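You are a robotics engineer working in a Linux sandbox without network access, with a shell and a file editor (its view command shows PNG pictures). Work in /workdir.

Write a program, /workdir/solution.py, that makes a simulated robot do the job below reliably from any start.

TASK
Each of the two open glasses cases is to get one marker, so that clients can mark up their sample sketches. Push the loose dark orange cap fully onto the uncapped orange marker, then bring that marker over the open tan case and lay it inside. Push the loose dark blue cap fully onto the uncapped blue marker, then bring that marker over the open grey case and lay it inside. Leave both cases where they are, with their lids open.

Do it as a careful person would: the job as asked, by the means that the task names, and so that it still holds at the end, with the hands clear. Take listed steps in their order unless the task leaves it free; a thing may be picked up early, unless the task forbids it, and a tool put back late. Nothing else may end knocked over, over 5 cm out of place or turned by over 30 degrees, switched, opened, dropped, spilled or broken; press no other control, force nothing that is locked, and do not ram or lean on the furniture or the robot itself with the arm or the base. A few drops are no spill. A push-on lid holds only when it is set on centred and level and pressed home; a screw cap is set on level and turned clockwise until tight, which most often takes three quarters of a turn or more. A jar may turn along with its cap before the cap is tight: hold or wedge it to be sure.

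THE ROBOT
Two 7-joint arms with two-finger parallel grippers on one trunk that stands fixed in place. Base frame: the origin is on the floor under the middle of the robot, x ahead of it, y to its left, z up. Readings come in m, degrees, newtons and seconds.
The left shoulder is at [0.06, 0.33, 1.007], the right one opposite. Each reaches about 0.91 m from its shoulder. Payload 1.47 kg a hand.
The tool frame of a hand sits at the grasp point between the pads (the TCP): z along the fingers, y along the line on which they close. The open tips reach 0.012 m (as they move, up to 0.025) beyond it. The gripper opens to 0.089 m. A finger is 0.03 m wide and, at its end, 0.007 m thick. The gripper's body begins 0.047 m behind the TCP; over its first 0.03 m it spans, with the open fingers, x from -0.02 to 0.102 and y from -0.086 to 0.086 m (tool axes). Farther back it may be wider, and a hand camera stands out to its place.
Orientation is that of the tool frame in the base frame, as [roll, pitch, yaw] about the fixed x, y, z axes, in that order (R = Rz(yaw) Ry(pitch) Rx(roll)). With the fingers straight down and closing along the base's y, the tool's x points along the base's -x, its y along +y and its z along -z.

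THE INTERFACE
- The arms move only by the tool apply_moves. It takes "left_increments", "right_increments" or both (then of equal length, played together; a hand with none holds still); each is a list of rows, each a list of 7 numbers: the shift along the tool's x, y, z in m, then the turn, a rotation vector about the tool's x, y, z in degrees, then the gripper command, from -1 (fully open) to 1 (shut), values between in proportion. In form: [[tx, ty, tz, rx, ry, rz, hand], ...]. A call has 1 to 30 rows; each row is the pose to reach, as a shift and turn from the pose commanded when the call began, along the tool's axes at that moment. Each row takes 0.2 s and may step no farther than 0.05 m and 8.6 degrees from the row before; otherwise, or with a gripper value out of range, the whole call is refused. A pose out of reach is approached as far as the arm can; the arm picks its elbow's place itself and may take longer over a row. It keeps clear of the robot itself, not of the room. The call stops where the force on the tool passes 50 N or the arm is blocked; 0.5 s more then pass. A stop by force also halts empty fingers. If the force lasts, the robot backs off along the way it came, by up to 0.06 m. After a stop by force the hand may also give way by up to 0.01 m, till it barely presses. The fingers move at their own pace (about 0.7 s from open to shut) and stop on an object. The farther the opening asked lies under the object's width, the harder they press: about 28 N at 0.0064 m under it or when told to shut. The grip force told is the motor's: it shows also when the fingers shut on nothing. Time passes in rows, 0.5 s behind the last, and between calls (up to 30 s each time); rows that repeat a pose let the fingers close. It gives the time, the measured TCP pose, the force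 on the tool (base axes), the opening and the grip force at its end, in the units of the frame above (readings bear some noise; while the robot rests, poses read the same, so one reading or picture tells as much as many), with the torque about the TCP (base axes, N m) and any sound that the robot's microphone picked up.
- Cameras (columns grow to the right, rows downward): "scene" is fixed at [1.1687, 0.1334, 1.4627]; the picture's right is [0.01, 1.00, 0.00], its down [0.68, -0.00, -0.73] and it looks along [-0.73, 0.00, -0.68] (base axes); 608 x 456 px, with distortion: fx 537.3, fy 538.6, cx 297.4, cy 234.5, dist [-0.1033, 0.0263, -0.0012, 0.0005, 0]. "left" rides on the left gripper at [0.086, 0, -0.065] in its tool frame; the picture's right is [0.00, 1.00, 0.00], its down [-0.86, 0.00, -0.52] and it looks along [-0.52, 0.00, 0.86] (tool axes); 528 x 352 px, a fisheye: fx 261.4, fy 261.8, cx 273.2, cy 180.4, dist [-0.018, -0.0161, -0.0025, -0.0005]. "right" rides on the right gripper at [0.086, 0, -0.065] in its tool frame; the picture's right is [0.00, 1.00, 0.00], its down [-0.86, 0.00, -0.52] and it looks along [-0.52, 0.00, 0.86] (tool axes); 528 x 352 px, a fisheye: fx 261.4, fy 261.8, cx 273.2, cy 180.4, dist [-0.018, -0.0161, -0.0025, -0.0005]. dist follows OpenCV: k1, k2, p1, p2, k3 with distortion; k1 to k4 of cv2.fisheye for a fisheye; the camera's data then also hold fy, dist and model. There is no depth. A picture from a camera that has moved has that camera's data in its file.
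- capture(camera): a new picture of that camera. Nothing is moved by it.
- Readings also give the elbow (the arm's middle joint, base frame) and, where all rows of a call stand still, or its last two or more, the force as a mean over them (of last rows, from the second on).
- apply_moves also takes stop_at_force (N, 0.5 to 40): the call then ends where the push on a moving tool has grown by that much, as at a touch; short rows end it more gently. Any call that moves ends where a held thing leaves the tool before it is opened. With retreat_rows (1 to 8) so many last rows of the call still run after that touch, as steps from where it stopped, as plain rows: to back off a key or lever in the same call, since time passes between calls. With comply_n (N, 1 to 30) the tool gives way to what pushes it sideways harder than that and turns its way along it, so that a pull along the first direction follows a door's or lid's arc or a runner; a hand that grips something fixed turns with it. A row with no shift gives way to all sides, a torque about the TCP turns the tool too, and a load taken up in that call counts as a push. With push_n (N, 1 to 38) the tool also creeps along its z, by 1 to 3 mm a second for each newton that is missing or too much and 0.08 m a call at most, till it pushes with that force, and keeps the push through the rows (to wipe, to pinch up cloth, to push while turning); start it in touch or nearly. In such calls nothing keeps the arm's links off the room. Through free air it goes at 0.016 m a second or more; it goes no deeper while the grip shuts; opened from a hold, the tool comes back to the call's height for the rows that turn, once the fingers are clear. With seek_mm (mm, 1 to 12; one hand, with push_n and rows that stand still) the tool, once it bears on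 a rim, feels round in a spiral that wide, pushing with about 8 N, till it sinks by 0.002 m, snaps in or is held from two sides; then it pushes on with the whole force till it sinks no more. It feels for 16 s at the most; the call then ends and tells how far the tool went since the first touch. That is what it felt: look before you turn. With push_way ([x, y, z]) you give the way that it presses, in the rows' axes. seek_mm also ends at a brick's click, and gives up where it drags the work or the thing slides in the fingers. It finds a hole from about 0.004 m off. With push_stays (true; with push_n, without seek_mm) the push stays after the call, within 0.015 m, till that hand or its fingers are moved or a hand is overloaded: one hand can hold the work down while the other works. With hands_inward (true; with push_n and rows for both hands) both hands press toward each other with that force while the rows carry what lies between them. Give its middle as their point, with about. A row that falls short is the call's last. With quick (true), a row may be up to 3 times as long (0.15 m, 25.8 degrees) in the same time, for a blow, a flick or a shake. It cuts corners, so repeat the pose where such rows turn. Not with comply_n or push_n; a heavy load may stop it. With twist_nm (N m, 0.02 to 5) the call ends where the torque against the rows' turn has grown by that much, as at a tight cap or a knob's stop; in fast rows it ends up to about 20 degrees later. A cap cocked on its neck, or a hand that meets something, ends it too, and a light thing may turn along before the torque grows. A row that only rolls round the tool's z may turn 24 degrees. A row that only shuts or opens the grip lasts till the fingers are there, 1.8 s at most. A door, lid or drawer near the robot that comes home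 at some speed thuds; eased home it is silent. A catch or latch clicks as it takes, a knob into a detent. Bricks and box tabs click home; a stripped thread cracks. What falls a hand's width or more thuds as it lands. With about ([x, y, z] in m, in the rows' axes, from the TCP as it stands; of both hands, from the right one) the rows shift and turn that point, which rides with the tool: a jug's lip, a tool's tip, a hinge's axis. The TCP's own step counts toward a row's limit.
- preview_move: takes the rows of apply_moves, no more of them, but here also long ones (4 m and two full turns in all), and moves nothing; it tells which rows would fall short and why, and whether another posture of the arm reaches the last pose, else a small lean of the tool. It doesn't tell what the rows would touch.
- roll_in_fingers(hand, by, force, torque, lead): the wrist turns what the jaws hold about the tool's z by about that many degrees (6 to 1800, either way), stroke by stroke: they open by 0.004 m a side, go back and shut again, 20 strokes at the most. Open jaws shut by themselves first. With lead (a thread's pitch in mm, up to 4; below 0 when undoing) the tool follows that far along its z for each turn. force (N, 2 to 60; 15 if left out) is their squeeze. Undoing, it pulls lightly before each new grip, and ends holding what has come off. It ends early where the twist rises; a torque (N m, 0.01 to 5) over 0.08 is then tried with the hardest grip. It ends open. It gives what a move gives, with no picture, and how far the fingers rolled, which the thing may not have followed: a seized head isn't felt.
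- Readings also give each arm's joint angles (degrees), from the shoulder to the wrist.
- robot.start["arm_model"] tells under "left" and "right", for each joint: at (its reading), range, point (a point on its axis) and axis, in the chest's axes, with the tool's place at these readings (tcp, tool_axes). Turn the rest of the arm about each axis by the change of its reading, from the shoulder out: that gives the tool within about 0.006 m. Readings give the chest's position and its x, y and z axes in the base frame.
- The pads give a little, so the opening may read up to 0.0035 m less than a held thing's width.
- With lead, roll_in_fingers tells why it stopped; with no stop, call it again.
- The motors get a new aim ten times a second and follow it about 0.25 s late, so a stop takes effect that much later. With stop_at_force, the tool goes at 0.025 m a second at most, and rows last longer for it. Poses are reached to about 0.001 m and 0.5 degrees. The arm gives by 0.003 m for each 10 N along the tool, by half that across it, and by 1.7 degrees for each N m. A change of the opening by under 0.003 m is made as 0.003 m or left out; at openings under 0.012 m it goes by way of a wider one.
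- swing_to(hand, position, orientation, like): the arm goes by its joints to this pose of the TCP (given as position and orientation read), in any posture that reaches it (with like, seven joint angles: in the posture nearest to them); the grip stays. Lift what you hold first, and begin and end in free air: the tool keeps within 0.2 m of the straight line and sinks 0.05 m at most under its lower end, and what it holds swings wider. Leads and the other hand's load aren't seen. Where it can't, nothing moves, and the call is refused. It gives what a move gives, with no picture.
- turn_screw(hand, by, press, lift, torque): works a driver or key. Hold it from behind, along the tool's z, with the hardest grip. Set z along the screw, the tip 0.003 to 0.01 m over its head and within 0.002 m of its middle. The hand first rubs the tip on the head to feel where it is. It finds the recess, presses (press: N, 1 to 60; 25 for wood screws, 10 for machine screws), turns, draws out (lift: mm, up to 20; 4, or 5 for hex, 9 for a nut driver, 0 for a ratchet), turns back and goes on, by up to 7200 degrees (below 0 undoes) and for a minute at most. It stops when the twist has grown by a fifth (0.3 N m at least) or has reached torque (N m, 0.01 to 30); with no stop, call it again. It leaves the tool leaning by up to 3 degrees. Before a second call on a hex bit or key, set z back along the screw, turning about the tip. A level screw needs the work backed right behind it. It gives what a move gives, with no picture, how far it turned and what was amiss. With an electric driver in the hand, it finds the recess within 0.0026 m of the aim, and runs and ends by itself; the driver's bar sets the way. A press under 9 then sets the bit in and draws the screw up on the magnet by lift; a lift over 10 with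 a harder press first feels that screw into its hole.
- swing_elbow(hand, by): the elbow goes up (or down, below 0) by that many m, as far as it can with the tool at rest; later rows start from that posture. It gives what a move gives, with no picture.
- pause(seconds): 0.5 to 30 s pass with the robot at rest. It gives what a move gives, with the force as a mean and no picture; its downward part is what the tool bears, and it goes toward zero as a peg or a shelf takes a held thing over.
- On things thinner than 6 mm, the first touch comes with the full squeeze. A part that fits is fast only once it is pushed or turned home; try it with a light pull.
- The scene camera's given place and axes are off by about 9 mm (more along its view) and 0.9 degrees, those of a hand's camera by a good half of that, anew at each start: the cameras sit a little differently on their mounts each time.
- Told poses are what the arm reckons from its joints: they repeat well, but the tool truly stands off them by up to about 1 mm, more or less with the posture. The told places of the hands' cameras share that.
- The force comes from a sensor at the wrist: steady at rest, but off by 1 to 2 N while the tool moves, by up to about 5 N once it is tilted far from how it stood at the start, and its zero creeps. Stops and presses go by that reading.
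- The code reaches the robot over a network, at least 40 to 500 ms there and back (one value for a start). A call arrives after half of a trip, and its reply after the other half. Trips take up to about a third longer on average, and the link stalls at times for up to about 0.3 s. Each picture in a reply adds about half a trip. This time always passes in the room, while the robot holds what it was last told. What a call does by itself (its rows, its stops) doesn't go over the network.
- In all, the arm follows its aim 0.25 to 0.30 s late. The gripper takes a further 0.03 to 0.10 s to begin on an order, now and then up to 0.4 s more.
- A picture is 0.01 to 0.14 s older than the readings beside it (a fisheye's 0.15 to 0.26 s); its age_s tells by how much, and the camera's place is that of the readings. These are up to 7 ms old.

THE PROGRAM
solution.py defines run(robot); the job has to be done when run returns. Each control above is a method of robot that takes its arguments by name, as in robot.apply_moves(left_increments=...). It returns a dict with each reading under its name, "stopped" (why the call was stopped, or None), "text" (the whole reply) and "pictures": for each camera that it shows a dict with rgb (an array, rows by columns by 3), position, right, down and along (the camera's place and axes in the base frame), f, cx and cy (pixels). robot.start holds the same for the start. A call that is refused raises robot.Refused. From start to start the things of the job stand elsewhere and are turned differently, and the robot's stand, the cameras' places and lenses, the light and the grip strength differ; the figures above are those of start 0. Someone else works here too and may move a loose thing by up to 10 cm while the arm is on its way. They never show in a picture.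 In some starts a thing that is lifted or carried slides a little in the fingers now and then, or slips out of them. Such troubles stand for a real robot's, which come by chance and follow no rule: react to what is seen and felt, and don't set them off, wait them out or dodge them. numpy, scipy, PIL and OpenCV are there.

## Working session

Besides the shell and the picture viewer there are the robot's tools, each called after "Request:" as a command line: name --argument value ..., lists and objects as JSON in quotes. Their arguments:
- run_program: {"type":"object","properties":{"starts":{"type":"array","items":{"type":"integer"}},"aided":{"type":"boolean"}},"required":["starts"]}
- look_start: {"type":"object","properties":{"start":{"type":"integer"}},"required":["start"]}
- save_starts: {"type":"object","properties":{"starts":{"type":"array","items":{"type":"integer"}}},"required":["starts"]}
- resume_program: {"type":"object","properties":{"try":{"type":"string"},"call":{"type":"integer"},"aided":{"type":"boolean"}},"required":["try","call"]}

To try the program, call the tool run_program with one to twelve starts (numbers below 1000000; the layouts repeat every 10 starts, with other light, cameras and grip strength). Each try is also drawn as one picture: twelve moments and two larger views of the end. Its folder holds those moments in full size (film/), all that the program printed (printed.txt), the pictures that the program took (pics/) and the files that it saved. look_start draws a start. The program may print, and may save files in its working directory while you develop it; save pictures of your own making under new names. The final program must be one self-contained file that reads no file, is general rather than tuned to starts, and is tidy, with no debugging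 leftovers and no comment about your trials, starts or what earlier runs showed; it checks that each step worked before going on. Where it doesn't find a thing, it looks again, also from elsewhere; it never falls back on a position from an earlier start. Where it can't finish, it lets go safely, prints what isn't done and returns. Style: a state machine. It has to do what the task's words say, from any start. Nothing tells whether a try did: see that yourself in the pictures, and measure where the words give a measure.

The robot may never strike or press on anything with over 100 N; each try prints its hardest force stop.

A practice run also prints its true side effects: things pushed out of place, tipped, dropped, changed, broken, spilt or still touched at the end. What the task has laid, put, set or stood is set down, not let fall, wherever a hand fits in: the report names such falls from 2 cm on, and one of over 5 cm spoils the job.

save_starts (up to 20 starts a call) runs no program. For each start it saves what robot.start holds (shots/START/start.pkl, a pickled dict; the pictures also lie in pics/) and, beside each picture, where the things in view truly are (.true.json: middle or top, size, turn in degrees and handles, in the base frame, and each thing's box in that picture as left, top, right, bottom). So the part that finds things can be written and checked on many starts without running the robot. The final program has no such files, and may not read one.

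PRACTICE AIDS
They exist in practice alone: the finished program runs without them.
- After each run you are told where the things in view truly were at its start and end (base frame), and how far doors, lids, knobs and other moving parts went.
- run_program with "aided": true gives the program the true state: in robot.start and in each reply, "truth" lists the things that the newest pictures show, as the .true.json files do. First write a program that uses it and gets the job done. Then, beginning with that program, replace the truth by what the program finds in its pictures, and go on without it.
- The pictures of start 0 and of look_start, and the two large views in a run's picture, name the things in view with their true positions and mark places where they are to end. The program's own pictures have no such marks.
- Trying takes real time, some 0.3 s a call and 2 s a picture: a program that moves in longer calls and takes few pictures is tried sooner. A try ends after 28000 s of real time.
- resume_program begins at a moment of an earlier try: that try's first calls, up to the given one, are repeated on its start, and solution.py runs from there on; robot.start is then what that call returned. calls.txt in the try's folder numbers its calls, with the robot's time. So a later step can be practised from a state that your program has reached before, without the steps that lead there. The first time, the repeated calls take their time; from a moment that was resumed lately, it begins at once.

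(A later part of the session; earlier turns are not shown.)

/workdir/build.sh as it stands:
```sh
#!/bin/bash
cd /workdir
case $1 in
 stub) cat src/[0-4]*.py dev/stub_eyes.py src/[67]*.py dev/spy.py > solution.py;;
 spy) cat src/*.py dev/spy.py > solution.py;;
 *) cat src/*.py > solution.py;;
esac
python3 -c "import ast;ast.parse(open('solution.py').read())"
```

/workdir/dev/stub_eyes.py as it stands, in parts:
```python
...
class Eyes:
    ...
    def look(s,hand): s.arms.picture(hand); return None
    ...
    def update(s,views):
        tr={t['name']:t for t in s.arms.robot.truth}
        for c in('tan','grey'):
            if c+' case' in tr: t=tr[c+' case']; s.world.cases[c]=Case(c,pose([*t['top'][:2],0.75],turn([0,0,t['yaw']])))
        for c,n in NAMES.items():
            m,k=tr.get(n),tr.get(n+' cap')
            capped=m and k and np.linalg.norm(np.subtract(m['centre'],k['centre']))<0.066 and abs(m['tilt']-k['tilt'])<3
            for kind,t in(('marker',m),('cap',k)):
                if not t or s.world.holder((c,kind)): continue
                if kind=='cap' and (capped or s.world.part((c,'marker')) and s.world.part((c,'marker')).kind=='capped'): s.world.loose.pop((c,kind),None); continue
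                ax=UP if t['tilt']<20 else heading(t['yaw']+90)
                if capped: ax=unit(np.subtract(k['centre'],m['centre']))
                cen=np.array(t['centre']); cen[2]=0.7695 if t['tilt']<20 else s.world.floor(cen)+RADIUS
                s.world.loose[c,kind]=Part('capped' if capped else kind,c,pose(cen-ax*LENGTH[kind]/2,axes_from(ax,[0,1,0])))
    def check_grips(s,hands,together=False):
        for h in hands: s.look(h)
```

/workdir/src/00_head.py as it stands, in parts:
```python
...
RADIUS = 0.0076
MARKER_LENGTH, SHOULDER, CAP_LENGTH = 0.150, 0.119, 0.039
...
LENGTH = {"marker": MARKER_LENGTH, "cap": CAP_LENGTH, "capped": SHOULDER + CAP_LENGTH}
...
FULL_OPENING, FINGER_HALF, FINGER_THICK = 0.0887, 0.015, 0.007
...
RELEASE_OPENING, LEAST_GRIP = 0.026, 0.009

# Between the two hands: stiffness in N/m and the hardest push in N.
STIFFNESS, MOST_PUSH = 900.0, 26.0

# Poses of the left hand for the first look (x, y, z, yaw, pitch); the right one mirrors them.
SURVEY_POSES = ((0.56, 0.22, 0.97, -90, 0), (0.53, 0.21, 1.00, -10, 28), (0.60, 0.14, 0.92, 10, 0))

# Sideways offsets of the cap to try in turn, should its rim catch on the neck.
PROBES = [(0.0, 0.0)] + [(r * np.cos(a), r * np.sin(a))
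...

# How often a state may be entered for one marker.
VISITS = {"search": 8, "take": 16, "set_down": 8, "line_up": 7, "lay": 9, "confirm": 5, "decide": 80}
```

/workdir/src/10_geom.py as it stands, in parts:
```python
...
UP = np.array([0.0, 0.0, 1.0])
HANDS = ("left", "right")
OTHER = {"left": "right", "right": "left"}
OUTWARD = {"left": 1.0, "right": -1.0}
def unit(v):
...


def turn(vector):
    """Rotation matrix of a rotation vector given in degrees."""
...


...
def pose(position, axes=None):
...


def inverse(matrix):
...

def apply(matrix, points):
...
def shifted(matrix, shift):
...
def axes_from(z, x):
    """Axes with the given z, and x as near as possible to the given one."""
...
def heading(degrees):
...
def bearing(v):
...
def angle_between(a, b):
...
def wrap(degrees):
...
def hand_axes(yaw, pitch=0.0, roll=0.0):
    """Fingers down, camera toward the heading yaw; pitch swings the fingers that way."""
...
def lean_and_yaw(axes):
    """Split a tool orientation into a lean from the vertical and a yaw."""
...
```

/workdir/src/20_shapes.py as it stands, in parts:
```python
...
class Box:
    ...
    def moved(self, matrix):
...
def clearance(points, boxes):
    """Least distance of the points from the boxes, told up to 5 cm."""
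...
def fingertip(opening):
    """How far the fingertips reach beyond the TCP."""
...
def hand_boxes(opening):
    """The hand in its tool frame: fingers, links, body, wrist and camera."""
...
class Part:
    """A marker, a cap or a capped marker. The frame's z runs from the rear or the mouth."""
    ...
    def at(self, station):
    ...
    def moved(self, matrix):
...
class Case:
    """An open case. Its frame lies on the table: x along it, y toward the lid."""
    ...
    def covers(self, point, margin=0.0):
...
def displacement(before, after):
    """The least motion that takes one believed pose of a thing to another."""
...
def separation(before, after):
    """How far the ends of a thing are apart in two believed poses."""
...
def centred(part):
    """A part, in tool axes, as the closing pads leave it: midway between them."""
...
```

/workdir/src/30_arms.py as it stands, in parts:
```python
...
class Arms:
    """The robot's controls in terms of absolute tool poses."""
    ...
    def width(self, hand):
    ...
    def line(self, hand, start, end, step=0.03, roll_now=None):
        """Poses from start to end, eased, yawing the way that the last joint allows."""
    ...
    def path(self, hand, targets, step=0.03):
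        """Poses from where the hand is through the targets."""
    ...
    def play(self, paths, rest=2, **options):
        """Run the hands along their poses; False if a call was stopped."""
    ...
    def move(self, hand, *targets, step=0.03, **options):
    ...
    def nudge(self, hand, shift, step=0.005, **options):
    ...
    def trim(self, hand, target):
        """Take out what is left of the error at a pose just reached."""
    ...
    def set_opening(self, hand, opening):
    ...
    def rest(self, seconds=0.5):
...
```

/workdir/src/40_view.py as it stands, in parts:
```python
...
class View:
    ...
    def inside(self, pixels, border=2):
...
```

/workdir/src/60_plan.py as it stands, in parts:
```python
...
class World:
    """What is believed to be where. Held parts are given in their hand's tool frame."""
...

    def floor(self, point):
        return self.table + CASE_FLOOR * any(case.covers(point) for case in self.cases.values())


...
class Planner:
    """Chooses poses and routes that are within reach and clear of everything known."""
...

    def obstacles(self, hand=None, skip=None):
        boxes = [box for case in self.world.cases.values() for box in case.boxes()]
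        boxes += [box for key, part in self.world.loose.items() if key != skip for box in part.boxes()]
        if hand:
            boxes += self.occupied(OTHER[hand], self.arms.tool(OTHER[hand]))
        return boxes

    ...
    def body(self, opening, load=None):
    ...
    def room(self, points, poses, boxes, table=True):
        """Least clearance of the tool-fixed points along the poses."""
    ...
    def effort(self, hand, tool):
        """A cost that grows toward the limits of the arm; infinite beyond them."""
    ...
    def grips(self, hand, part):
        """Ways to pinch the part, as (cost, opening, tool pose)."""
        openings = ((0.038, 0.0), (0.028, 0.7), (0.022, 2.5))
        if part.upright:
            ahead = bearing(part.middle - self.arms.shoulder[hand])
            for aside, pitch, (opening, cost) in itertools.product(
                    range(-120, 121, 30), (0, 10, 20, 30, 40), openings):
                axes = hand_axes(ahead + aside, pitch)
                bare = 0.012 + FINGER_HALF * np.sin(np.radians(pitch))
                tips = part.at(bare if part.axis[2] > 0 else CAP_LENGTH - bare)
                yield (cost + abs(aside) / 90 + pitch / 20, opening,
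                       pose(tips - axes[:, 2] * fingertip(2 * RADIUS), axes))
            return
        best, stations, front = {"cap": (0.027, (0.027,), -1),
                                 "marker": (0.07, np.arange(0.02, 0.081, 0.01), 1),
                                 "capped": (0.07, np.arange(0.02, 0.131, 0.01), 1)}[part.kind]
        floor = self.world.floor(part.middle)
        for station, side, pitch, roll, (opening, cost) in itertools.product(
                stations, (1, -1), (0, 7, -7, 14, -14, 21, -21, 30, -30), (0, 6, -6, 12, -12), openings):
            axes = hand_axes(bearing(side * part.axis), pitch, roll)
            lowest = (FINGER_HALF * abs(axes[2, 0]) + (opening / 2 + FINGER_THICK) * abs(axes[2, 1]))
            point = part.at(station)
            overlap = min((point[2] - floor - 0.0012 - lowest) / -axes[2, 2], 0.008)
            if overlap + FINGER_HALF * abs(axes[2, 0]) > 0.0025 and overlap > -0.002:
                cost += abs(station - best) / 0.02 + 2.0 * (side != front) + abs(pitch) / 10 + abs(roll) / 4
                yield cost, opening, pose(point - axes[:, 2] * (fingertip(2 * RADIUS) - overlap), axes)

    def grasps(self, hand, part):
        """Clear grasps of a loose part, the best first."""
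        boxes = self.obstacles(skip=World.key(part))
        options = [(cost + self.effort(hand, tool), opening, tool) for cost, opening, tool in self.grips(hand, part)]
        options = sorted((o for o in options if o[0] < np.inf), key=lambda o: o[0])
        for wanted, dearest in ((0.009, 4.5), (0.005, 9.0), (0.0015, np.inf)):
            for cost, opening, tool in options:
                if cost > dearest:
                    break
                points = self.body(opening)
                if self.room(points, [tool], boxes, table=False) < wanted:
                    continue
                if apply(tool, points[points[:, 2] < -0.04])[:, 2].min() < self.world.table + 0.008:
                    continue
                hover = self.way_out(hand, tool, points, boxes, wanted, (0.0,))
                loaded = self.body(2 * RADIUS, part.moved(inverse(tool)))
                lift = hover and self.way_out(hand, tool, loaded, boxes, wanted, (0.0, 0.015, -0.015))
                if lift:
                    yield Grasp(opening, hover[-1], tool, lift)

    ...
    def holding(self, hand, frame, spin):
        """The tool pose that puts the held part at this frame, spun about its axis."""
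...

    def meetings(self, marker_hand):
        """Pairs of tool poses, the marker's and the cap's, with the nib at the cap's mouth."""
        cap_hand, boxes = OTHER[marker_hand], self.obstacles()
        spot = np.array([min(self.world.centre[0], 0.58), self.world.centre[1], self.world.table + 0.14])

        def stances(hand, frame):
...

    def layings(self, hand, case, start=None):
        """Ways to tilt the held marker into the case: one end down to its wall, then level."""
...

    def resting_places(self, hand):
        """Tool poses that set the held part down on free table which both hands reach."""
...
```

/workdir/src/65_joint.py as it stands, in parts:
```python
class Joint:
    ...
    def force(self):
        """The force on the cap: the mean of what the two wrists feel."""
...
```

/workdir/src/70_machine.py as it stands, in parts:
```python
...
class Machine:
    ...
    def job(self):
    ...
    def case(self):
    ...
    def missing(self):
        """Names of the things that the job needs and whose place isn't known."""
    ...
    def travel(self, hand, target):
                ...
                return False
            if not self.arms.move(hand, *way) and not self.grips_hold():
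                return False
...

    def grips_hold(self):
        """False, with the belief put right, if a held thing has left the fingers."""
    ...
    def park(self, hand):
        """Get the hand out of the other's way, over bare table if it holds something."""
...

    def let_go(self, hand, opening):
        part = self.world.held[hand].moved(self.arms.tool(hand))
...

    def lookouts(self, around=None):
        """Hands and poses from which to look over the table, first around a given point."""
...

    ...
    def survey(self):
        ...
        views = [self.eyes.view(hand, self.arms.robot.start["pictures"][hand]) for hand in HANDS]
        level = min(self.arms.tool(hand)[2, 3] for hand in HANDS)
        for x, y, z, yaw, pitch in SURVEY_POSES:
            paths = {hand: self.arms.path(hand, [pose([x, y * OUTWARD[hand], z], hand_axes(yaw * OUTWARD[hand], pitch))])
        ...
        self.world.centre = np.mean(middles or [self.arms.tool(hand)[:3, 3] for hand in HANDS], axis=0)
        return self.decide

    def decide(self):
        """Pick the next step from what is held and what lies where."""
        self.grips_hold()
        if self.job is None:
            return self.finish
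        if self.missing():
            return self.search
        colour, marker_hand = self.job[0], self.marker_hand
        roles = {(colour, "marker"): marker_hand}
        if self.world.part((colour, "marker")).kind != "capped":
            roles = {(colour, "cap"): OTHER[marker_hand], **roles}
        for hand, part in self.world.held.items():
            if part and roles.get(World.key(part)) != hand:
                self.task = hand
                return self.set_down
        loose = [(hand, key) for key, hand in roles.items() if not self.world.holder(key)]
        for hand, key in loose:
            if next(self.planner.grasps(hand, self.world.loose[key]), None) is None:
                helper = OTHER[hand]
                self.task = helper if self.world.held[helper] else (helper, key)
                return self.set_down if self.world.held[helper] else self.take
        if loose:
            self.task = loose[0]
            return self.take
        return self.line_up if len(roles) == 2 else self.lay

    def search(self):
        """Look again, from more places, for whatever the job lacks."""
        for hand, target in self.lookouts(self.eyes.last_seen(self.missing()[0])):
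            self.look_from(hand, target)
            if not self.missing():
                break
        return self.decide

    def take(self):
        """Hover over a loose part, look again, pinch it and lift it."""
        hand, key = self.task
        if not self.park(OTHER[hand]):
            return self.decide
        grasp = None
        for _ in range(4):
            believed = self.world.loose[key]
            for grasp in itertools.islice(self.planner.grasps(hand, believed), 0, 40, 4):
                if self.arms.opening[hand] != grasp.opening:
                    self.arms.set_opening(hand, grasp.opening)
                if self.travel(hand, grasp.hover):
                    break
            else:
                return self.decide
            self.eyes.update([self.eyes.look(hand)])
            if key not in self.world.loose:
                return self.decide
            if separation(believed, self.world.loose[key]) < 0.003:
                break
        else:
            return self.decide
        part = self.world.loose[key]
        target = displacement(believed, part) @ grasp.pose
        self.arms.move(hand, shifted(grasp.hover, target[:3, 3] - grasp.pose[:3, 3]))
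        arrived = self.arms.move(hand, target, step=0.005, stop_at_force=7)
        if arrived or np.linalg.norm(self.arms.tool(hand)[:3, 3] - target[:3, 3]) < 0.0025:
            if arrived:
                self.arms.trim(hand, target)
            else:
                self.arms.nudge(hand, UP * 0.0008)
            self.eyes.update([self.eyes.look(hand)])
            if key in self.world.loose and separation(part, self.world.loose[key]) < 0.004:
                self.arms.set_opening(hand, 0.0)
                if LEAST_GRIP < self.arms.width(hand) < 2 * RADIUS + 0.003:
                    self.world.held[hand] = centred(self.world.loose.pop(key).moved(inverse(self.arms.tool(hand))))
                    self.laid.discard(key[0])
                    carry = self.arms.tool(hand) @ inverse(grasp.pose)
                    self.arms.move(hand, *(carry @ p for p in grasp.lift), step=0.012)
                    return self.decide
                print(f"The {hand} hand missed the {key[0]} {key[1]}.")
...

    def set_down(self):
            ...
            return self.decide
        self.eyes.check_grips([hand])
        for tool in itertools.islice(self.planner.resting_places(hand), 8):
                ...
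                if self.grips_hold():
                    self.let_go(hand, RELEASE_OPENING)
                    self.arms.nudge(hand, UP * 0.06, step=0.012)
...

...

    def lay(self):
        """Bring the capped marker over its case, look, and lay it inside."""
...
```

View /workdir/dev/a.png

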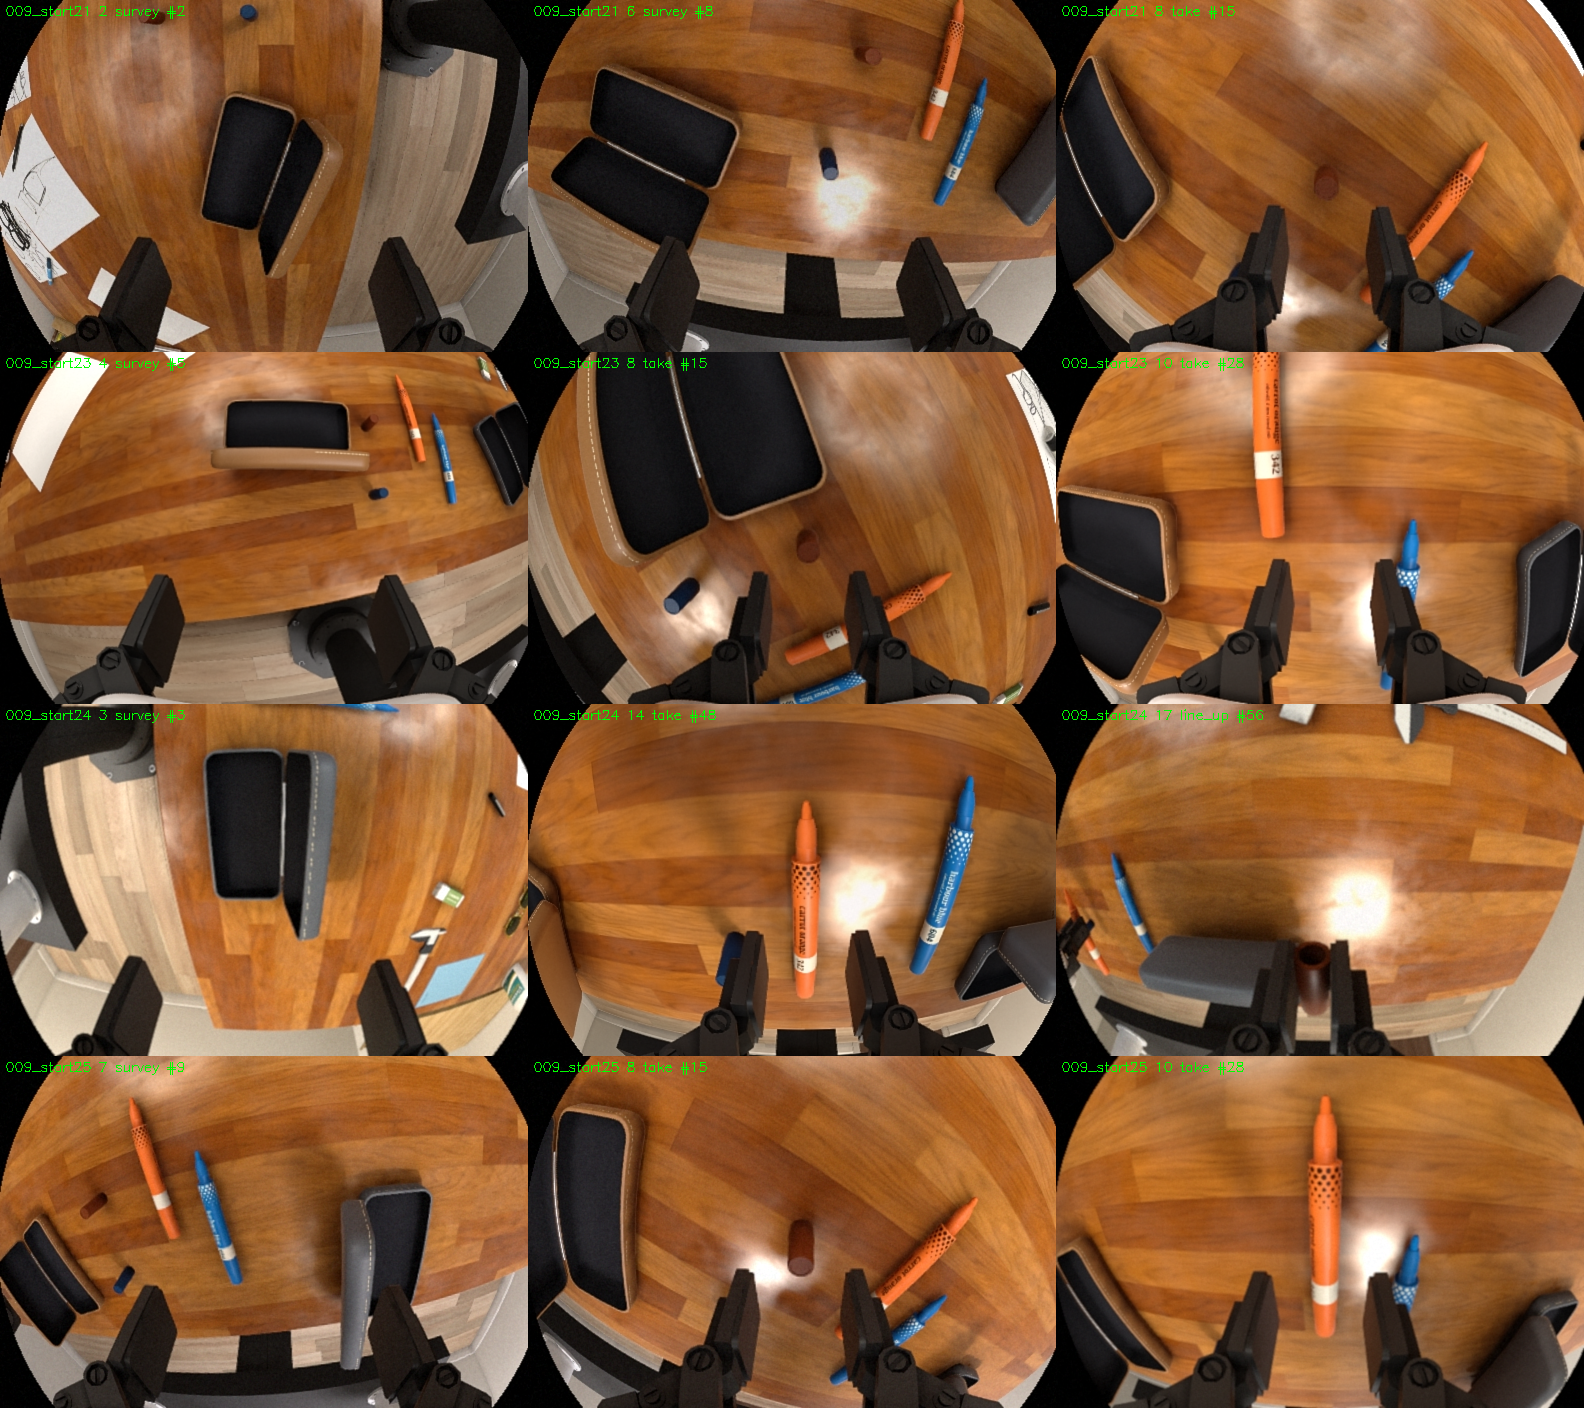

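```bash
cd /workdir && mkdir -p old && cp -r src old/src_midair && rm src/65_joint.py && python3 - <<'E'
import re
p=open('src/60_plan.py').read()
a=p.index('    def meetings(self'); b=p.index('    def layings(self')
p=p[:a]+'''    def pushers(self, marker, length, wanted):
        """Poses of the two shut hands at the ends of a lying marker, or None."""
        if abs(marker.axis[1]) < 0.6:
            return None
        boxes = self.obstacles(skip=[(marker.colour, "marker"), (marker.colour, "cap")])
        points, found = self.body(0.0), {}
        for hand in HANDS:
            way = -OUTWARD[hand] * np.sign(marker.axis[1]) * marker.axis
            end = marker.at(length / 2) - way * (length / 2 + PUSH_GAP)
            options = []
            for spin, swing, slant in itertools.product(PUSH_SPINS, (0, 7, -7, 14, -14), (0, 5, -5)):
                axes = turn(way * swing) @ turn(np.cross(way, UP) * slant) @ hand_axes(bearing(way) + spin)
                fingers = points[points[:, 2] > fingertip(0.0) - 2 * RADIUS] @ axes.T
                tips = axes[:, 2] * fingertip(0.0)
                position = end - tips - way * ((fingers - tips) @ way).max()
                position[2] = self.world.table + 0.002 - fingers[:, 2].min()
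                tool = pose(position, axes)
                options.append((PUSH_SPINS[spin] + abs(swing) / 7 + abs(slant) / 3 + self.effort(hand, tool), tool))
            options.sort(key=lambda option: option[0])
            clear = (option for option in options if option[0] < np.inf and wanted <= self.room(
                points, [shifted(option[1], s) for s in (0, way * 0.012, -way * 0.008, UP * 0.03)], boxes, table=False))
            found[hand] = list(itertools.islice(clear, 6))
            if not found[hand]:
                return None
        for (_, left), (_, right) in sorted(itertools.product(*found.values()), key=lambda p: p[0][0] + p[1][0]):
            if self.room(points, [left], [box.moved(right) for box in hand_boxes(0.0)], table=False) > 0.045:
                return {"left": left, "right": right}
        return None

    def stroke_is_clear(self, hand, tool, marker, wanted):
        """Whether the hand, at the cap before the nib, can slide it on."""
        boxes = self.obstacles(skip=[(marker.colour, "marker"), (marker.colour, "cap")])
        poses = [shifted(tool, -marker.axis * d) for d in np.linspace(0, LINE_UP_GAP + LOOSE_DEPTH, 4)]
        poses += [shifted(p, UP * 0.04) for p in (poses[0], poses[-1])]
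        return (all(self.effort(hand, p) < np.inf for p in poses)
                and self.room(self.body(0.028), poses, boxes, table=False) >= wanted)

    def workable(self, marker, wanted=0.003):
        """Whether the cap can be slid on and pressed home where the marker lies."""
        hand, spot = cap_side(marker), cap_on(marker, -LINE_UP_GAP)
        if marker.middle[2] > self.world.table + RADIUS + 0.001:
            return False
        strokes = (tool for cost, opening, tool in self.grips(hand, spot) if cost < 1.5 and opening == 0.028)
        return (self.pushers(marker, LENGTH["capped"], wanted) is not None
                and any(self.stroke_is_clear(hand, tool, marker, wanted) for tool in strokes))

'''+p[b:]
a=p.index('    def resting_places(self')
p=p[:a]+'''    def putting(self, hand, part):
        """The tool pose that lays the held part where this one lies, or tips it over there."""
        load = self.world.held[hand]
        for rise in (0, 10, 20, 30) if load.kind == "cap" else (0,):
            low = 0.0 if load.axis[2] < 0 else load.length
            tilt = turn(np.cross(part.axis, UP) * rise * (-1 if low else 1))
            frame = pose(part.at(low), tilt) @ pose(-part.at(low)) @ part.frame
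            frame[2, 3] += self.world.table - replace(part, frame=frame).points()[:, 2].min()
            frame[:3, :3] = axes_from(frame[:3, 2], UP)
            tool = min((self.holding(hand, frame, spin) for spin in (0, 180)), key=lambda t: t[2, 2])
            points = apply(tool, self.body(RELEASE_OPENING))
            tips = self.body(RELEASE_OPENING)[:, 2] > -0.04
            if points[~tips, 2].min() > self.world.table + 0.015:
                return shifted(tool, UP * max(self.world.table + 0.001 - points[tips, 2].min(), 0))
        return None

    def spots(self, part, near):
        """Lying places for a part on free table in the middle, the best first."""
        boxes, options = self.obstacles(skip=[World.key(part)]), []
        marker = self.world.loose.get((part.colour, "marker"))
        for x, y in itertools.product(np.arange(0.42, 0.73, 0.02), np.arange(-0.14, 0.141, 0.02)):
            middle = np.array([x, y, self.world.table + RADIUS])
            if any(case.covers(middle, 0.02) for case in self.world.cases.values()):
                continue
            for yaw in range(0, 360, 45 if part.kind == "cap" else 15):
                axis = heading(yaw)
                off = angle_between(axis, marker.axis) if marker else np.degrees(np.arccos(abs(axis[1])))
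                if off < (95 if part.kind == "cap" else 50):
                    options.append((np.linalg.norm(middle[:2] - near[:2]) / 0.1 + abs(y) / 0.2 + off / 60, middle, axis))
        for _, middle, axis in sorted(options, key=lambda option: option[0]):
            spot = replace(part, frame=pose(middle - axis * part.length / 2, axes_from(axis, UP)))
            stations = np.linspace(-0.02, part.length + 0.04, 10)
            if (self.world.is_bare(spot.at(stations))
                    and clearance(spot.points(), boxes) > (0.025 if part.kind == "cap" else 0.012)):
                yield spot

    def set_downs(self, hand):
        """Tool poses that put the held part down: if they can, where the next step needs it."""
        load, boxes = self.world.held[hand], self.obstacles()
        here = load.moved(self.arms.tool(hand)).middle
        marker = self.world.loose.get((load.colour, "marker"))
        wishes = [(self.spots(load, here), None)]
        if load.kind == "marker":
            wishes[:0] = [(self.spots(load, here), wanted) for wanted in (0.014, 0.007)]
        elif load.kind == "cap" and marker and abs(load.axis[2]) < 0.55:
            wishes[:0] = [([cap_on(marker, -LINE_UP_GAP)], None)]
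        for spots, wanted in wishes:
            for spot in spots:
                tool = self.putting(hand, spot)
                if (tool is not None and self.effort(hand, tool) < 3
                        and self.room(self.body(RELEASE_OPENING), [tool, shifted(tool, UP * 0.04)], boxes, False) > 0.005
                        and (wanted is None or self.workable(spot, wanted))):
                    yield tool
'''
p=p.replace('''    def obstacles(self, hand=None, skip=None):''','''    def obstacles(self, hand=None, skip=()):''').replace('if key != skip for box','if key not in skip for box')
p=p.replace('''        boxes = self.obstacles(skip=World.key(part))
''','''        boxes = self.obstacles(skip=[World.key(part)])
''')
p=p.replace('''                    range(-120, 121, 30), (0, 10, 20, 30, 40), openings):
                axes = hand_axes(ahead + aside, pitch)
                bare = 0.012 + FINGER_HALF * np.sin(np.radians(pitch))
                tips = part.at(bare if part.axis[2] > 0 else CAP_LENGTH - bare)
                yield (cost + abs(aside) / 90 + pitch / 20, opening,''','''                    range(-120, 121, 20), (50, 42, 35), openings):
                axes = hand_axes(ahead + aside, pitch)
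                bare = 0.005 + FINGER_HALF * np.sin(np.radians(pitch))
                tips = part.at(bare if part.axis[2] > 0 else CAP_LENGTH - bare)
                yield (cost + abs(aside) / 90 + (50 - pitch) / 15, opening,''')
p=p.replace('''"cap": (0.027, (0.027,), -1),''','''"cap": (0.024, (0.024,), -1),''')
p=p.replace('''    def floor(self, point):''','''    def is_bare(self, points):
        return bool((points[:, 0] > self.front).all())

    def floor(self, point):''')
open('src/60_plan.py','w').write(p)

s=open('src/20_shapes.py').read()
s+='''

def cap_on(marker, depth):
    """The marker's cap, in line with it, with the nib this deep inside."""
    return Part("cap", marker.colour, pose(marker.at(MARKER_LENGTH - depth), marker.frame[:3, :3]))


def depth_in(marker, cap):
    """How deep the nib is in the cap; None unless the two are about in line."""
    offset = cap.at(0.0) - marker.at(MARKER_LENGTH)
    depth = -offset @ marker.axis
    aside, angle = (0.003, 10) if depth > 0 else (0.008, 25)
    if np.linalg.norm(np.cross(offset, marker.axis)) < aside and angle_between(marker.axis, cap.axis) < angle:
        return depth
    return None


def cap_side(marker):
    """The hand toward which the nib points."""
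    return "left" if marker.axis[1] > 0 else "right"
'''
open('src/20_shapes.py','w').write(s)

h=open('src/00_head.py').read()
a=h.index('# Between the two hands'); b=h.index('# Poses of the left hand')
h=h[:a]+'''# The cap is set down this far before the nib, and slides on freely to this depth.
LINE_UP_GAP, CATCH_DEPTH, LOOSE_DEPTH = 0.008, 0.012, 0.0295

# The shut hands start this far from the marker's ends; the cost of each turn of a hand to it.
PUSH_GAP, MOST_PUSH = 0.004, 40.0
PUSH_SPINS = {180: 0.0, 0: 0.5, 90: 1.0, -90: 1.0}

'''+h[b:]
a=h.index('# Sideways offsets'); b=h.index('# How often')
h=h[:a]+'''# Offsets of the cap (aside, up) to try in turn, should its rim catch on the neck.
PROBES = ((0.0, 0.0), (0.0008, 0.0004), (-0.0008, 0.0004), (0.0, 0.001))

'''+h[b:]
h=re.sub(r'VISITS = .*','VISITS = {"search": 10, "take": 24, "set_down": 18, "slip_on": 7, "press_home": 5, "lay": 8, "decide": 120}',h)
open('src/00_head.py','w').write(h)

m=open('src/70_machine.py').read()
a=m.index('    def decide(self'); b=m.index('    def search(self')
m=m[:a]+'''    def decide(self):
        """Pick the next step from what is held and what lies where."""
        self.grips_hold()
        if self.job is None:
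            return self.finish
        for hand, part in self.world.held.items():
            if part:
                self.task = hand
                ready = part.kind == "capped" and self.case and hand == self.marker_hand
                return self.lay if ready else self.set_down
        if self.missing():
            return self.search
        marker, cap = (self.world.loose.get((self.job[0], name)) for name in ("marker", "cap"))
        if marker.kind == "capped":
            return self.fetch(marker, self.marker_hand)
        depth = depth_in(marker, cap)
        if depth is not None and depth > CATCH_DEPTH:
            if self.planner.pushers(marker, MARKER_LENGTH + CAP_LENGTH - depth, 0.002):
                return self.press_home
            return self.fetch(marker, self.marker_hand)
        if not self.planner.workable(marker):
            return self.fetch(marker, self.marker_hand)
        if depth is not None and depth > -2.5 * LINE_UP_GAP:
            return self.slip_on
        return self.fetch(cap, cap_side(marker))

    def fetch(self, part, hand):
        """Take the part with this hand or, if that one can't get at it, with the other."""
        if next(self.planner.grasps(hand, part), None) is None:
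            hand = OTHER[hand]
        self.task = hand, World.key(part)
        return self.take

'''+m[b:]
a=m.index('    def take(self'); b=m.index('    def lay(self')
m=m[:a]+'''    def take(self):
        """Pinch a loose part and lift it."""
        hand, key = self.task
        grasp = self.pinch(hand, key)
        if grasp:
            carry = self.arms.tool(hand) @ inverse(grasp.pose)
            self.arms.move(hand, *(carry @ p for p in grasp.lift), step=0.012)
        return self.decide

    def set_down(self):
        """Put a held part on the table; a cap is laid on its side."""
        hand = self.task
        self.park(OTHER[hand])
        self.eyes.check_grip(hand)
        for tool in itertools.islice(self.planner.set_downs(hand), 8):
            if self.travel(hand, shifted(tool, UP * 0.02)):
                self.eyes.check_grip(hand)
                if self.arms.move(hand, shifted(tool, UP * 0.009), step=0.004, stop_at_force=5):
                    self.arms.move(hand, tool, step=0.002, stop_at_force=4)
                if self.grips_hold():
                    self.let_go(hand)
                    self.arms.nudge(hand, UP * 0.045, step=0.01)
                    self.eyes.update([self.eyes.look(hand)])
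                break
            if not self.world.held[hand]:
                break
        return self.decide

    def slip_on(self):
        """Pinch the cap where it lies before the nib and slide it on along the table."""
        key = self.job[0], "marker"
        marker = self.world.loose[key]
        hand = cap_side(marker)
        if not self.pinch(hand, (self.job[0], "cap"), lambda g: self.planner.stroke_is_clear(hand, g.pose, marker, 0.002)):
            return self.decide
        level = self.arms.tool(hand)[2, 3]

        def slide(depth, aside, up):
            marker, cap = self.world.loose[key], self.world.held[hand].moved(self.arms.tool(hand))
            mouth = marker.at(MARKER_LENGTH - depth) + np.cross(UP, marker.axis) * aside
            swing = turn(UP * wrap(bearing(marker.axis) - bearing(cap.axis)))
            target = pose(mouth, swing) @ pose(-cap.at(0.0)) @ self.arms.tool(hand)
            target[2, 3] = level + 0.0002 + up
            self.arms.move(hand, target, step=0.003)
            self.arms.trim(hand, target)

        for offset in PROBES:
            for depth in (-0.004, 0.004, CATCH_DEPTH + 0.004):
                if not self.grips_hold() or key not in self.world.loose:
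                    break
                before = self.world.loose[key]
                slide(depth, *offset)
                self.eyes.update([self.eyes.look(hand)])
                if key not in self.world.loose or separation(before, self.world.loose[key]) > 0.004:
                    break
            else:
                slide(LOOSE_DEPTH, *offset)
                break
        if self.grips_hold():
            self.let_go(hand)
        self.arms.nudge(hand, UP * 0.045, step=0.01)
        self.eyes.update([self.eyes.look(hand)])
        return self.decide

    def press_home(self):
        """Squeeze the marker end to end between the shut hands till the cap snaps on."""
        colour = self.job[0]
        marker, cap = (self.world.loose[colour, name] for name in ("marker", "cap"))
        length = (cap.at(CAP_LENGTH) - marker.at(0.0)) @ marker.axis
        tools = self.planner.pushers(marker, length, 0.002)
        pusher = cap_side(marker)
        backer = OTHER[pusher]
        for hand in (pusher, backer):
            self.arms.set_opening(hand, 0.0)
            if not self.travel(hand, shifted(tools[hand], UP * 0.03)):
                return self.decide
        self.eyes.update([self.eyes.look(hand) for hand in HANDS])
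        now = self.world.loose.get((colour, "marker"))
        if not now or separation(marker, now) > 0.003:
            return self.decide
        if all(self.arms.move(hand, tools[hand], step=0.004, stop_at_force=6) for hand in HANDS):
            if self.squeeze(pusher, -marker.axis, length + 2 * PUSH_GAP - LENGTH["capped"]):
                del self.world.loose[colour, "cap"]
                self.world.loose[colour, "marker"] = replace(marker, kind="capped")
        self.arms.play({hand: self.arms.path(hand, [shifted(self.arms.tool(hand), UP * 0.045)], 0.01) for hand in HANDS})
        self.park(OTHER[self.marker_hand])
        self.arms.set_opening(self.marker_hand, 0.038)
        self.eyes.update([self.eyes.look(self.marker_hand)])
        return self.decide

    def squeeze(self, pusher, way, slack):
        """Push harder step by step; True if the cap snaps, or has gone all the way under the most force."""
        def state():
            span = (self.arms.tool(OTHER[pusher]) - self.arms.tool(pusher))[:3, 3] @ way
            return span, (self.arms.force(OTHER[pusher]) - self.arms.force(pusher)) @ way / 2

        self.arms.rest()
        start, (wide, zero) = {hand: self.arms.tool(hand) for hand in HANDS}, state()
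        seated, push = False, 0.0
        for _ in range(30):
            self.arms.nudge(pusher, way * (0.003 if push < 2 else 0.002), step=0.002)
            snapped = "snap" in self.arms.reading.get("heard", "")
            span, push = state()
            push -= zero
            print("   closed %.1f of %.1f push %.1f" % (1000 * (wide - span), 1000 * slack, push), [np.round(1000 * (self.arms.tool(h) - start[h])[:3, 3], 1) for h in HANDS], np.round(self.arms.force(pusher)))
            if snapped or push > MOST_PUSH or wide - span > slack + 0.02 or self.arms.reading["stopped"]:
                seated = snapped or (push > MOST_PUSH and abs(wide - span - slack) < 0.006)
                break
        for _ in range(12):
            self.arms.nudge(pusher, -way * 0.004, step=0.002)
            if state()[0] > span + 0.004:
                break
        self.arms.nudge(OTHER[pusher], way * 0.004, step=0.002)
        return seated

'''+m[b:]
a=m.index('    def let_go(self'); b=m.index('    def lookouts(self')
m=m[:a]+'''    def pinch(self, hand, key, suits=None):
        """Hover over a loose part, look again, go down and shut the fingers; the grasp if it holds."""
        if not self.park(OTHER[hand]):
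            return None
        for _ in range(4):
            believed = self.world.loose[key]
            for grasp in itertools.islice(filter(suits, self.planner.grasps(hand, believed)), 0, 40, 4):
                if self.arms.opening[hand] != grasp.opening:
                    self.arms.set_opening(hand, grasp.opening)
                if self.travel(hand, grasp.hover):
                    break
            else:
                return None
            self.eyes.update([self.eyes.look(hand)])
            if key not in self.world.loose:
                return None
            if separation(believed, self.world.loose[key]) < 0.003:
                break
        else:
            return None
        part = self.world.loose[key]
        target = displacement(believed, part) @ grasp.pose
        self.arms.move(hand, shifted(grasp.hover, target[:3, 3] - grasp.pose[:3, 3]))
        arrived = self.arms.move(hand, target, step=0.005, stop_at_force=7)
        if arrived or np.linalg.norm(self.arms.tool(hand)[:3, 3] - target[:3, 3]) < 0.0025:
            if arrived:
                self.arms.trim(hand, target)
            else:
                self.arms.nudge(hand, UP * 0.0008)
            self.eyes.update([self.eyes.look(hand)])
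            if key in self.world.loose and separation(part, self.world.loose[key]) < 0.004:
                self.arms.set_opening(hand, 0.0)
                if LEAST_GRIP < self.arms.width(hand) < 2 * RADIUS + 0.003:
                    self.world.held[hand] = centred(self.world.loose.pop(key).moved(inverse(self.arms.tool(hand))))
                    return grasp
                print(f"The {hand} hand missed the {key[0]} {key[1]}.")
                self.arms.set_opening(hand, grasp.opening)
        self.arms.move(hand, grasp.hover, step=0.012)
        self.eyes.update([self.eyes.look(hand)])
        return None

    def let_go(self, hand):
        part = self.world.held[hand].moved(self.arms.tool(hand))
        axis = unit(part.axis * [1, 1, 0])
        middle = np.array([*part.middle[:2], self.world.floor(part.middle) + RADIUS])
        self.arms.set_opening(hand, RELEASE_OPENING)
        self.world.held[hand] = None
        self.world.loose[World.key(part)] = replace(part, frame=pose(middle - axis * part.length / 2, axes_from(axis, UP)))

'''+m[b:]
m=m.replace('self.let_go(hand, RELEASE_OPENING)','self.let_go(hand)').replace('self.eyes.check_grips([hand])','self.eyes.check_grip(hand)')
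m=m.replace('''            if not self.arms.move(hand, *way) and''','''            step = 0.016 if self.world.held[hand] else 0.03
            if not self.arms.move(hand, *way, step=step) and''')
m=m.replace('''        level = min(self.arms.tool(hand)[2, 3] for hand in HANDS)
''','')
m=m.replace('''        return self.decide

    def decide''','''        self.world.front = self.world.centre[0] - 0.16
        return self.decide

    def decide''')
open('src/70_machine.py','w').write(m)

e=open('dev/stub_eyes.py').read()
e=e.replace("capped=m and k and np.linalg.norm(np.subtract(m['centre'],k['centre']))<0.066 and abs(m['tilt']-k['tilt'])<3","capped=s.world.part((c,'marker')) and s.world.part((c,'marker')).kind=='capped'")
e=e.replace("ax=UP if t['tilt']<20 else heading(t['yaw']+90)\n","""ax=UP if t['tilt']<20 else heading(t['yaw']+90)
                old=s.world.loose.get((c,kind))
                if old and not old.upright and old.axis@ax<-0.7: ax=-ax
                if capped and not k: continue
""")
e=e.replace("""    def check_grips(s,hands,together=False):
        for h in hands: s.look(h)""","    def check_grip(s,h): s.look(h)")
open('dev/stub_eyes.py','w').write(e)
E
cat > dev/plan_test.py <<'E'
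exec(open('dev/util.py').read())
import json
class R:
    Refused=Exception
    def __init__(s,st): s.start=st
def setup(i):
    st=pickle.load(open(f'shots/{i}/start.pkl','rb')); tr={}
    for f in glob.glob(f'shots/{i}/pics/*.true.json'):
        for t in json.load(open(f))['things']: tr[t['name']]=t
    A=Arms(R(st)); W=World(); W.table=0.75; P=Planner(A,W)
    for c in('tan','grey'):
        t=tr[c+' glasses case']; W.cases[c]=Case(c,pose([*t['centre'][:2],0.75],turn([0,0,t['yaw']])))
    o=np.array(tr['carrot orange marker']['centre']); o[2]=0
    for c,dm,dc in(('orange',[0,0],[-.015,.08]),('blue',[-.07,-.05],[-.115,.09])):
        W.loose[c,'marker']=Part('marker',c,pose(o+[dm[0]-.075,dm[1],.7576],axes_from([1,0,0],UP)))
        W.loose[c,'cap']=Part('cap',c,pose(o+[*dc,.75]))
    W.centre=np.mean([p.middle for p in W.loose.values()],0); W.front=o[0]-0.27+0.05
    return A,W,P,o
if __name__=='__main__':
  for i in range(10):
    A,W,P,o=setup(i); out='%d o=%s'%(i,o[:2])
    for c,h in(('orange','left'),('blue','right')):
        t=time.time(); m=W.loose[c,'marker']; g=next(P.grasps(h,m),None)
        if not g: h=OTHER[h]; g=next(P.grasps(h,m))
        W.held[h]=m.moved(inverse(g.pose)); del W.loose[c,'marker']
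        A.tool=lambda hand: g.lift[-1]
        tool=next(P.set_downs(h)); m=W.held[h].moved(tool); W.held[h]=None; W.loose[c,'marker']=m
        pu=P.pushers(m,0.158,0.003); w=max([x for x in(0,.003,.007,.014) if x==0 or P.workable(m,x)])
        out+=' | %s %s %s yaw %.0f w %s'%(c,h,np.round(m.middle[:2],2),bearing(m.axis),w)
        if pu: out+=' push '+' '.join('%.0f/%.0f'%(wrap(lean_and_yaw(pu[k][:3,:3])[1]-bearing(m.axis*-OUTWARD[k]*np.sign(m.axis[1]))),np.linalg.norm(lean_and_yaw(pu[k][:3,:3])[0])) for k in HANDS)
        k=W.loose[c,'cap']; h=cap_side(m); g=next(P.grasps(h,k),None)
        if not g: h=OTHER[h]; g=next(P.grasps(h,k),None)
        if g:
            W.held[h]=k.moved(inverse(g.pose)); del W.loose[c,'cap']
            tool=next(P.set_downs(h),None); k=W.held[h].moved(tool); W.held[h]=None
            out+=' cap %s lean %.0f -> %s rise %.0f'%(h,np.linalg.norm(lean_and_yaw(g.pose[:3,:3])[0]),np.round(k.middle[:2],2),np.degrees(np.arcsin(k.axis[2])))
        else: out+=' NOCAP'; del W.loose[c,'cap']
        del W.loose[c,'marker']; out+=' %.1fs'%(time.time()-t)
    print(out)
E
python3 dev/plan_test.py
```

```text
0 o=[0.695 0.02 ] | orange left [0.64 0.12] yaw -90 w 0.014 push -180/0 -90/0 cap right lean 35 -> [0.68 0.08] rise 30 2.9s | blue right [ 0.66 -0.  ] yaw 90 w 0.014 push -180/0 -90/0 cap left lean 50 -> [0.54 0.12] rise 10 1.1s
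1 o=[0.695 0.02 ] | orange left [0.52 0.  ] yaw 90 w 0.014 push 90/0 -180/0 cap left lean 50 -> [0.66 0.12] rise 10 3.1s | blue right [0.52 0.  ] yaw 90 w 0.014 push 90/0 -180/0 cap left lean 50 -> [0.58 0.1 ] rise 10 3.2s
2 o=[ 0.695 -0.03 ] | orange left [0.64 0.06] yaw 75 w 0.014 push -180/0 -90/14 cap left lean 35 -> [0.68 0.04] rise 30 5.1s | blue right [ 0.54 -0.02] yaw 90 w 0.014 push -180/0 -180/0 cap left lean 50 -> [0.58 0.04] rise 10 1.9s
3 o=[ 0.695 -0.03 ] | orange left [0.52 0.  ] yaw 90 w 0.014 push -180/0 -180/0 cap left lean 50 -> [ 0.68 -0.02] rise 10 2.0s | blue right [ 0.62 -0.06] yaw -105 w 0.014 push -180/0 -180/0 cap right lean 50 -> [0.56 0.04] rise 10 4.6s
4 o=[ 0.695 -0.03 ] | orange left [0.52 0.  ] yaw 90 w 0.014 push -180/0 -180/0 cap left lean 50 -> [0.66 0.06] rise 10 6.0s | blue right [ 0.64 -0.08] yaw 90 w 0.014 push -180/0 -90/7 cap left lean 50 -> [0.54 0.06] rise 10 0.7s
5 o=[ 0.645 -0.03 ] | orange left [0.68 0.  ] yaw 90 w 0.014 push -180/0 -180/0 cap left lean 50 -> [0.6  0.06] rise 10 0.6s | blue right [ 0.6  -0.04] yaw 90 w 0.014 push -180/0 -180/7 cap left lean 50 -> [0.5  0.06] rise 10 1.6s
6 o=[0.695 0.02 ] | orange left [0.64 0.12] yaw -90 w 0.014 push -180/0 -180/0 cap right lean 35 -> [0.68 0.08] rise 30 3.3s | blue right [0.62 0.04] yaw 90 w 0.014 push -180/0 -90/0 cap left lean 50 -> [0.54 0.12] rise 10 7.4s
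7 o=[0.645 0.02 ] | orange left [0.68 0.  ] yaw -75 w 0.014 push -180/0 -180/0 cap right lean 50 -> [0.6  0.08] rise 10 0.9s | blue right [ 0.58 -0.02] yaw 90 w 0.014 push -180/0 -90/0 cap left lean 50 -> [0.5 0.1] rise 10 0.6s
8 o=[ 0.595 -0.03 ] | orange left [ 0.62 -0.04] yaw 90 w 0.014 push -180/0 -180/0 cap left lean 50 -> [0.54 0.06] rise 10 0.9s | blue right [ 0.54 -0.06] yaw 90 w 0.014 push -180/0 -180/0 cap left lean 50 -> [0.48 0.08] rise 10 1.0s
9 o=[ 0.645 -0.03 ] | orange left [0.68 0.  ] yaw 90 w 0.014 push -180/0 -180/0 cap left lean 50 -> [0.6  0.04] rise 10 0.6s | blue right [ 0.58 -0.08] yaw 90 w 0.014 push -180/0 -180/0 cap left lean 50 -> [0.5  0.08] rise 10 0.5s
```

```bash
cd /workdir && ls src && ./build.sh stub && echo built
```

```text
00_head.py
10_geom.py
20_shapes.py
30_arms.py
40_view.py
60_plan.py
70_machine.py
built
```

Request:
run_program --starts '[25]' --aided true

```text
start 25: the program ran to its end; ended at 349 s after 876 calls; force stops 0; side effects: marker blue/cap tipped; marker orange/cap tipped; marker blue/cap is still touched; picture: runs/010_start25/film.png
truly, at the start (base frame, m): carrot orange marker middle [0.645, -0.03, 0.758], turned -90.0 degrees; tan case top [0.557, 0.189, 0.752], turned 12.0 degrees; harbour blue marker middle [0.575, -0.08, 0.758], turned -90.0 degrees; grey case top [0.501, -0.255, 0.752], turned -2.0 degrees; grey case lid middle [0.503, -0.194, 0.808], turned to 100.0 degrees (shut 0.0, open 100.0); tan case lid middle [0.544, 0.249, 0.808], turned to 100.0 degrees (shut 0.0, open 100.0); tan glasses case middle [0.557, 0.189, 0.761], turned 12.0 degrees; grey glasses case middle [0.501, -0.255, 0.761], turned -2.0 degrees; harbour blue marker cap middle [0.53,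 0.06, 0.769], turned -90.0 degrees; carrot orange marker cap middle [0.63, 0.05, 0.769], turned -90.0 degrees; eraser middle [0.78, -0.31, 0.756], turned -20.0 degrees
truly, at the end (base frame, m): carrot orange marker middle [0.68, 0.0, 0.758], turned 0.0 degrees; tan case top [0.557, 0.189, 0.752], turned 12.0 degrees; harbour blue marker middle [0.599, -0.04, 0.758], turned 0.0 degrees; grey case top [0.501, -0.255, 0.752], turned -2.0 degrees; harbour blue marker cap middle [0.501, 0.065, 0.785], turned -23.0 degrees; tan glasses case middle [0.557, 0.189, 0.761], turned 12.0 degrees; grey case lid middle [0.503, -0.194, 0.808], turned to 100.0 degrees (shut 0.0, open 100.0); grey glasses case middle [0.501, -0.255, 0.761], turned -2.0 degrees; tan case lid middle [0.544, 0.249, 0.808], turned to 100.0 degrees (shut 0.0, open 100.0); carrot orange marker cap middle [0.681, 0.103, 0.757], turned -2.0 degrees; eraser middle [0.78, -0.31, 0.756], turned -20.0 degrees; caliper slide middle [0.777, -0.417, 0.753], slid to 0.0 (shut 0.0, open 0.15); caliper middle [0.774, -0.484, 0.752], turned -90.0 degrees; black felt pen cap middle [0.836, -0.162, 0.757], turned -120.0 degrees
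truly, parts that move: grey case lid turns from 0 (shut) to 100 (open) degrees: 100 at the start, 100 to 100 on the way, 100 at the end; tan case lid turns from 0 (shut) to 100 (open) degrees: 100 at the start, 100 to 100 on the way, 100 at the end; caliper slide slides from 0 (shut) to 150 (open) mm: 0 at the start, 0 to 0 on the way, 0 at the end; ruler roller turns from 0 (shut) to 360 (open) degrees: 0.1 at the start, 0.1 to 0.1 on the way, 0.1 at the end
5, 6, 7, 8, 9, 10, 11, 12, 13, 14, 15, 16, 17, 18, 19, 20, 21, 22 (row 1: joint 7 at its end (1 is at the shoulder); short by 
   #865 preview left hand would fall short: row 1, 2, 3, 4, 5, 6, 7, 8 (row 1: joint 7 at its end (1 is at the shoulder); short by 0.019 m and 0.0 degrees; another posture of the arm rea
   #866 preview left hand would fall short: row 1, 2, 3, 4, 5, 6, 7, 8, 9, 10 (row 1: joint 7 at its end (1 is at the shoulder); short by 0.015 m and 0.0 degrees; another posture of the 
   #867 preview left hand would fall short: row 1, 2, 3, 4, 5, 6, 7, 8, 9, 10, 11 (row 1: joint 7 at its end (1 is at the shoulder); short by 0.015 m and 0.0 degrees; another posture of 
   #868 preview left hand would fall short: row 1, 2, 3, 4, 5, 6, 7, 8, 9, 16, 17, 18, 19, 20 (row 1: joint 7 at its end (1 is at the shoulder); short by 0.019 m and 0.0 degrees; another
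   #869 preview left hand would fall short: row 1, 2, 3, 4, 5, 6, 7, 8, 9, 10, 11, 17, 18, 19, 20, 21, 22 (row 1: joint 7 at its end (1 is at the shoulder); short by 0.015 m and 0.0 degr
   #870 preview left hand would fall short: row 1, 2, 3, 4, 5, 6, 7, 8, 9, 10, 11, 12, 13, 17, 18, 19, 20, 21, 22, 23 (row 1: joint 7 at its end (1 is at the shoulder); short by 0.015 m 
   #871 preview left hand would fall short: row 1, 2, 3, 4, 5, 6, 7, 8 (row 1: joint 7 at its end (1 is at the shoulder); short by 0.019 m and 0.0 degrees; another posture of the arm rea
   #872 preview left hand would fall short: row 1, 2, 3, 4, 5, 6, 7, 8, 9 (row 1: joint 7 at its end (1 is at the shoulder); short by 0.015 m and 0.0 degrees; another posture of the arm 
   #873 preview left hand would fall short: row 1, 2, 3, 4, 5, 6, 7, 8, 9, 10, 11 (row 1: joint 7 at its end (1 is at the shoulder); short by 0.015 m and 0.0 degrees; another posture of 
   #874 preview left hand would fall short: row 1, 2, 3, 4, 5, 6, 7, 8, 9, 10, 14, 15, 16, 17, 18, 19, 20, 21 (row 1: joint 7 at its end (1 is at the shoulder); short by 0.019 m and 0.0 
   #875 preview left hand would fall short: row 1, 2, 3, 4, 5, 6, 7, 8, 9, 10, 11, 12, 15, 16, 17, 18, 19, 20, 21, 22, 23 (row 1: joint 7 at its end (1 is at the shoulder); short by 0.01
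   #876 preview left hand would fall short: row 1, 2, 3, 4, 5, 6, 7, 8, 9, 10, 11, 12, 13, 14, 15, 16, 17, 18, 19, 20, 21, 22, 23, 24 (row 1: joint 7 at its end (1 is at the shoulder); s
Not done: the orange marker does not lie capped in the tan case.
Not done: the blue marker does not lie capped in the grey case.
```

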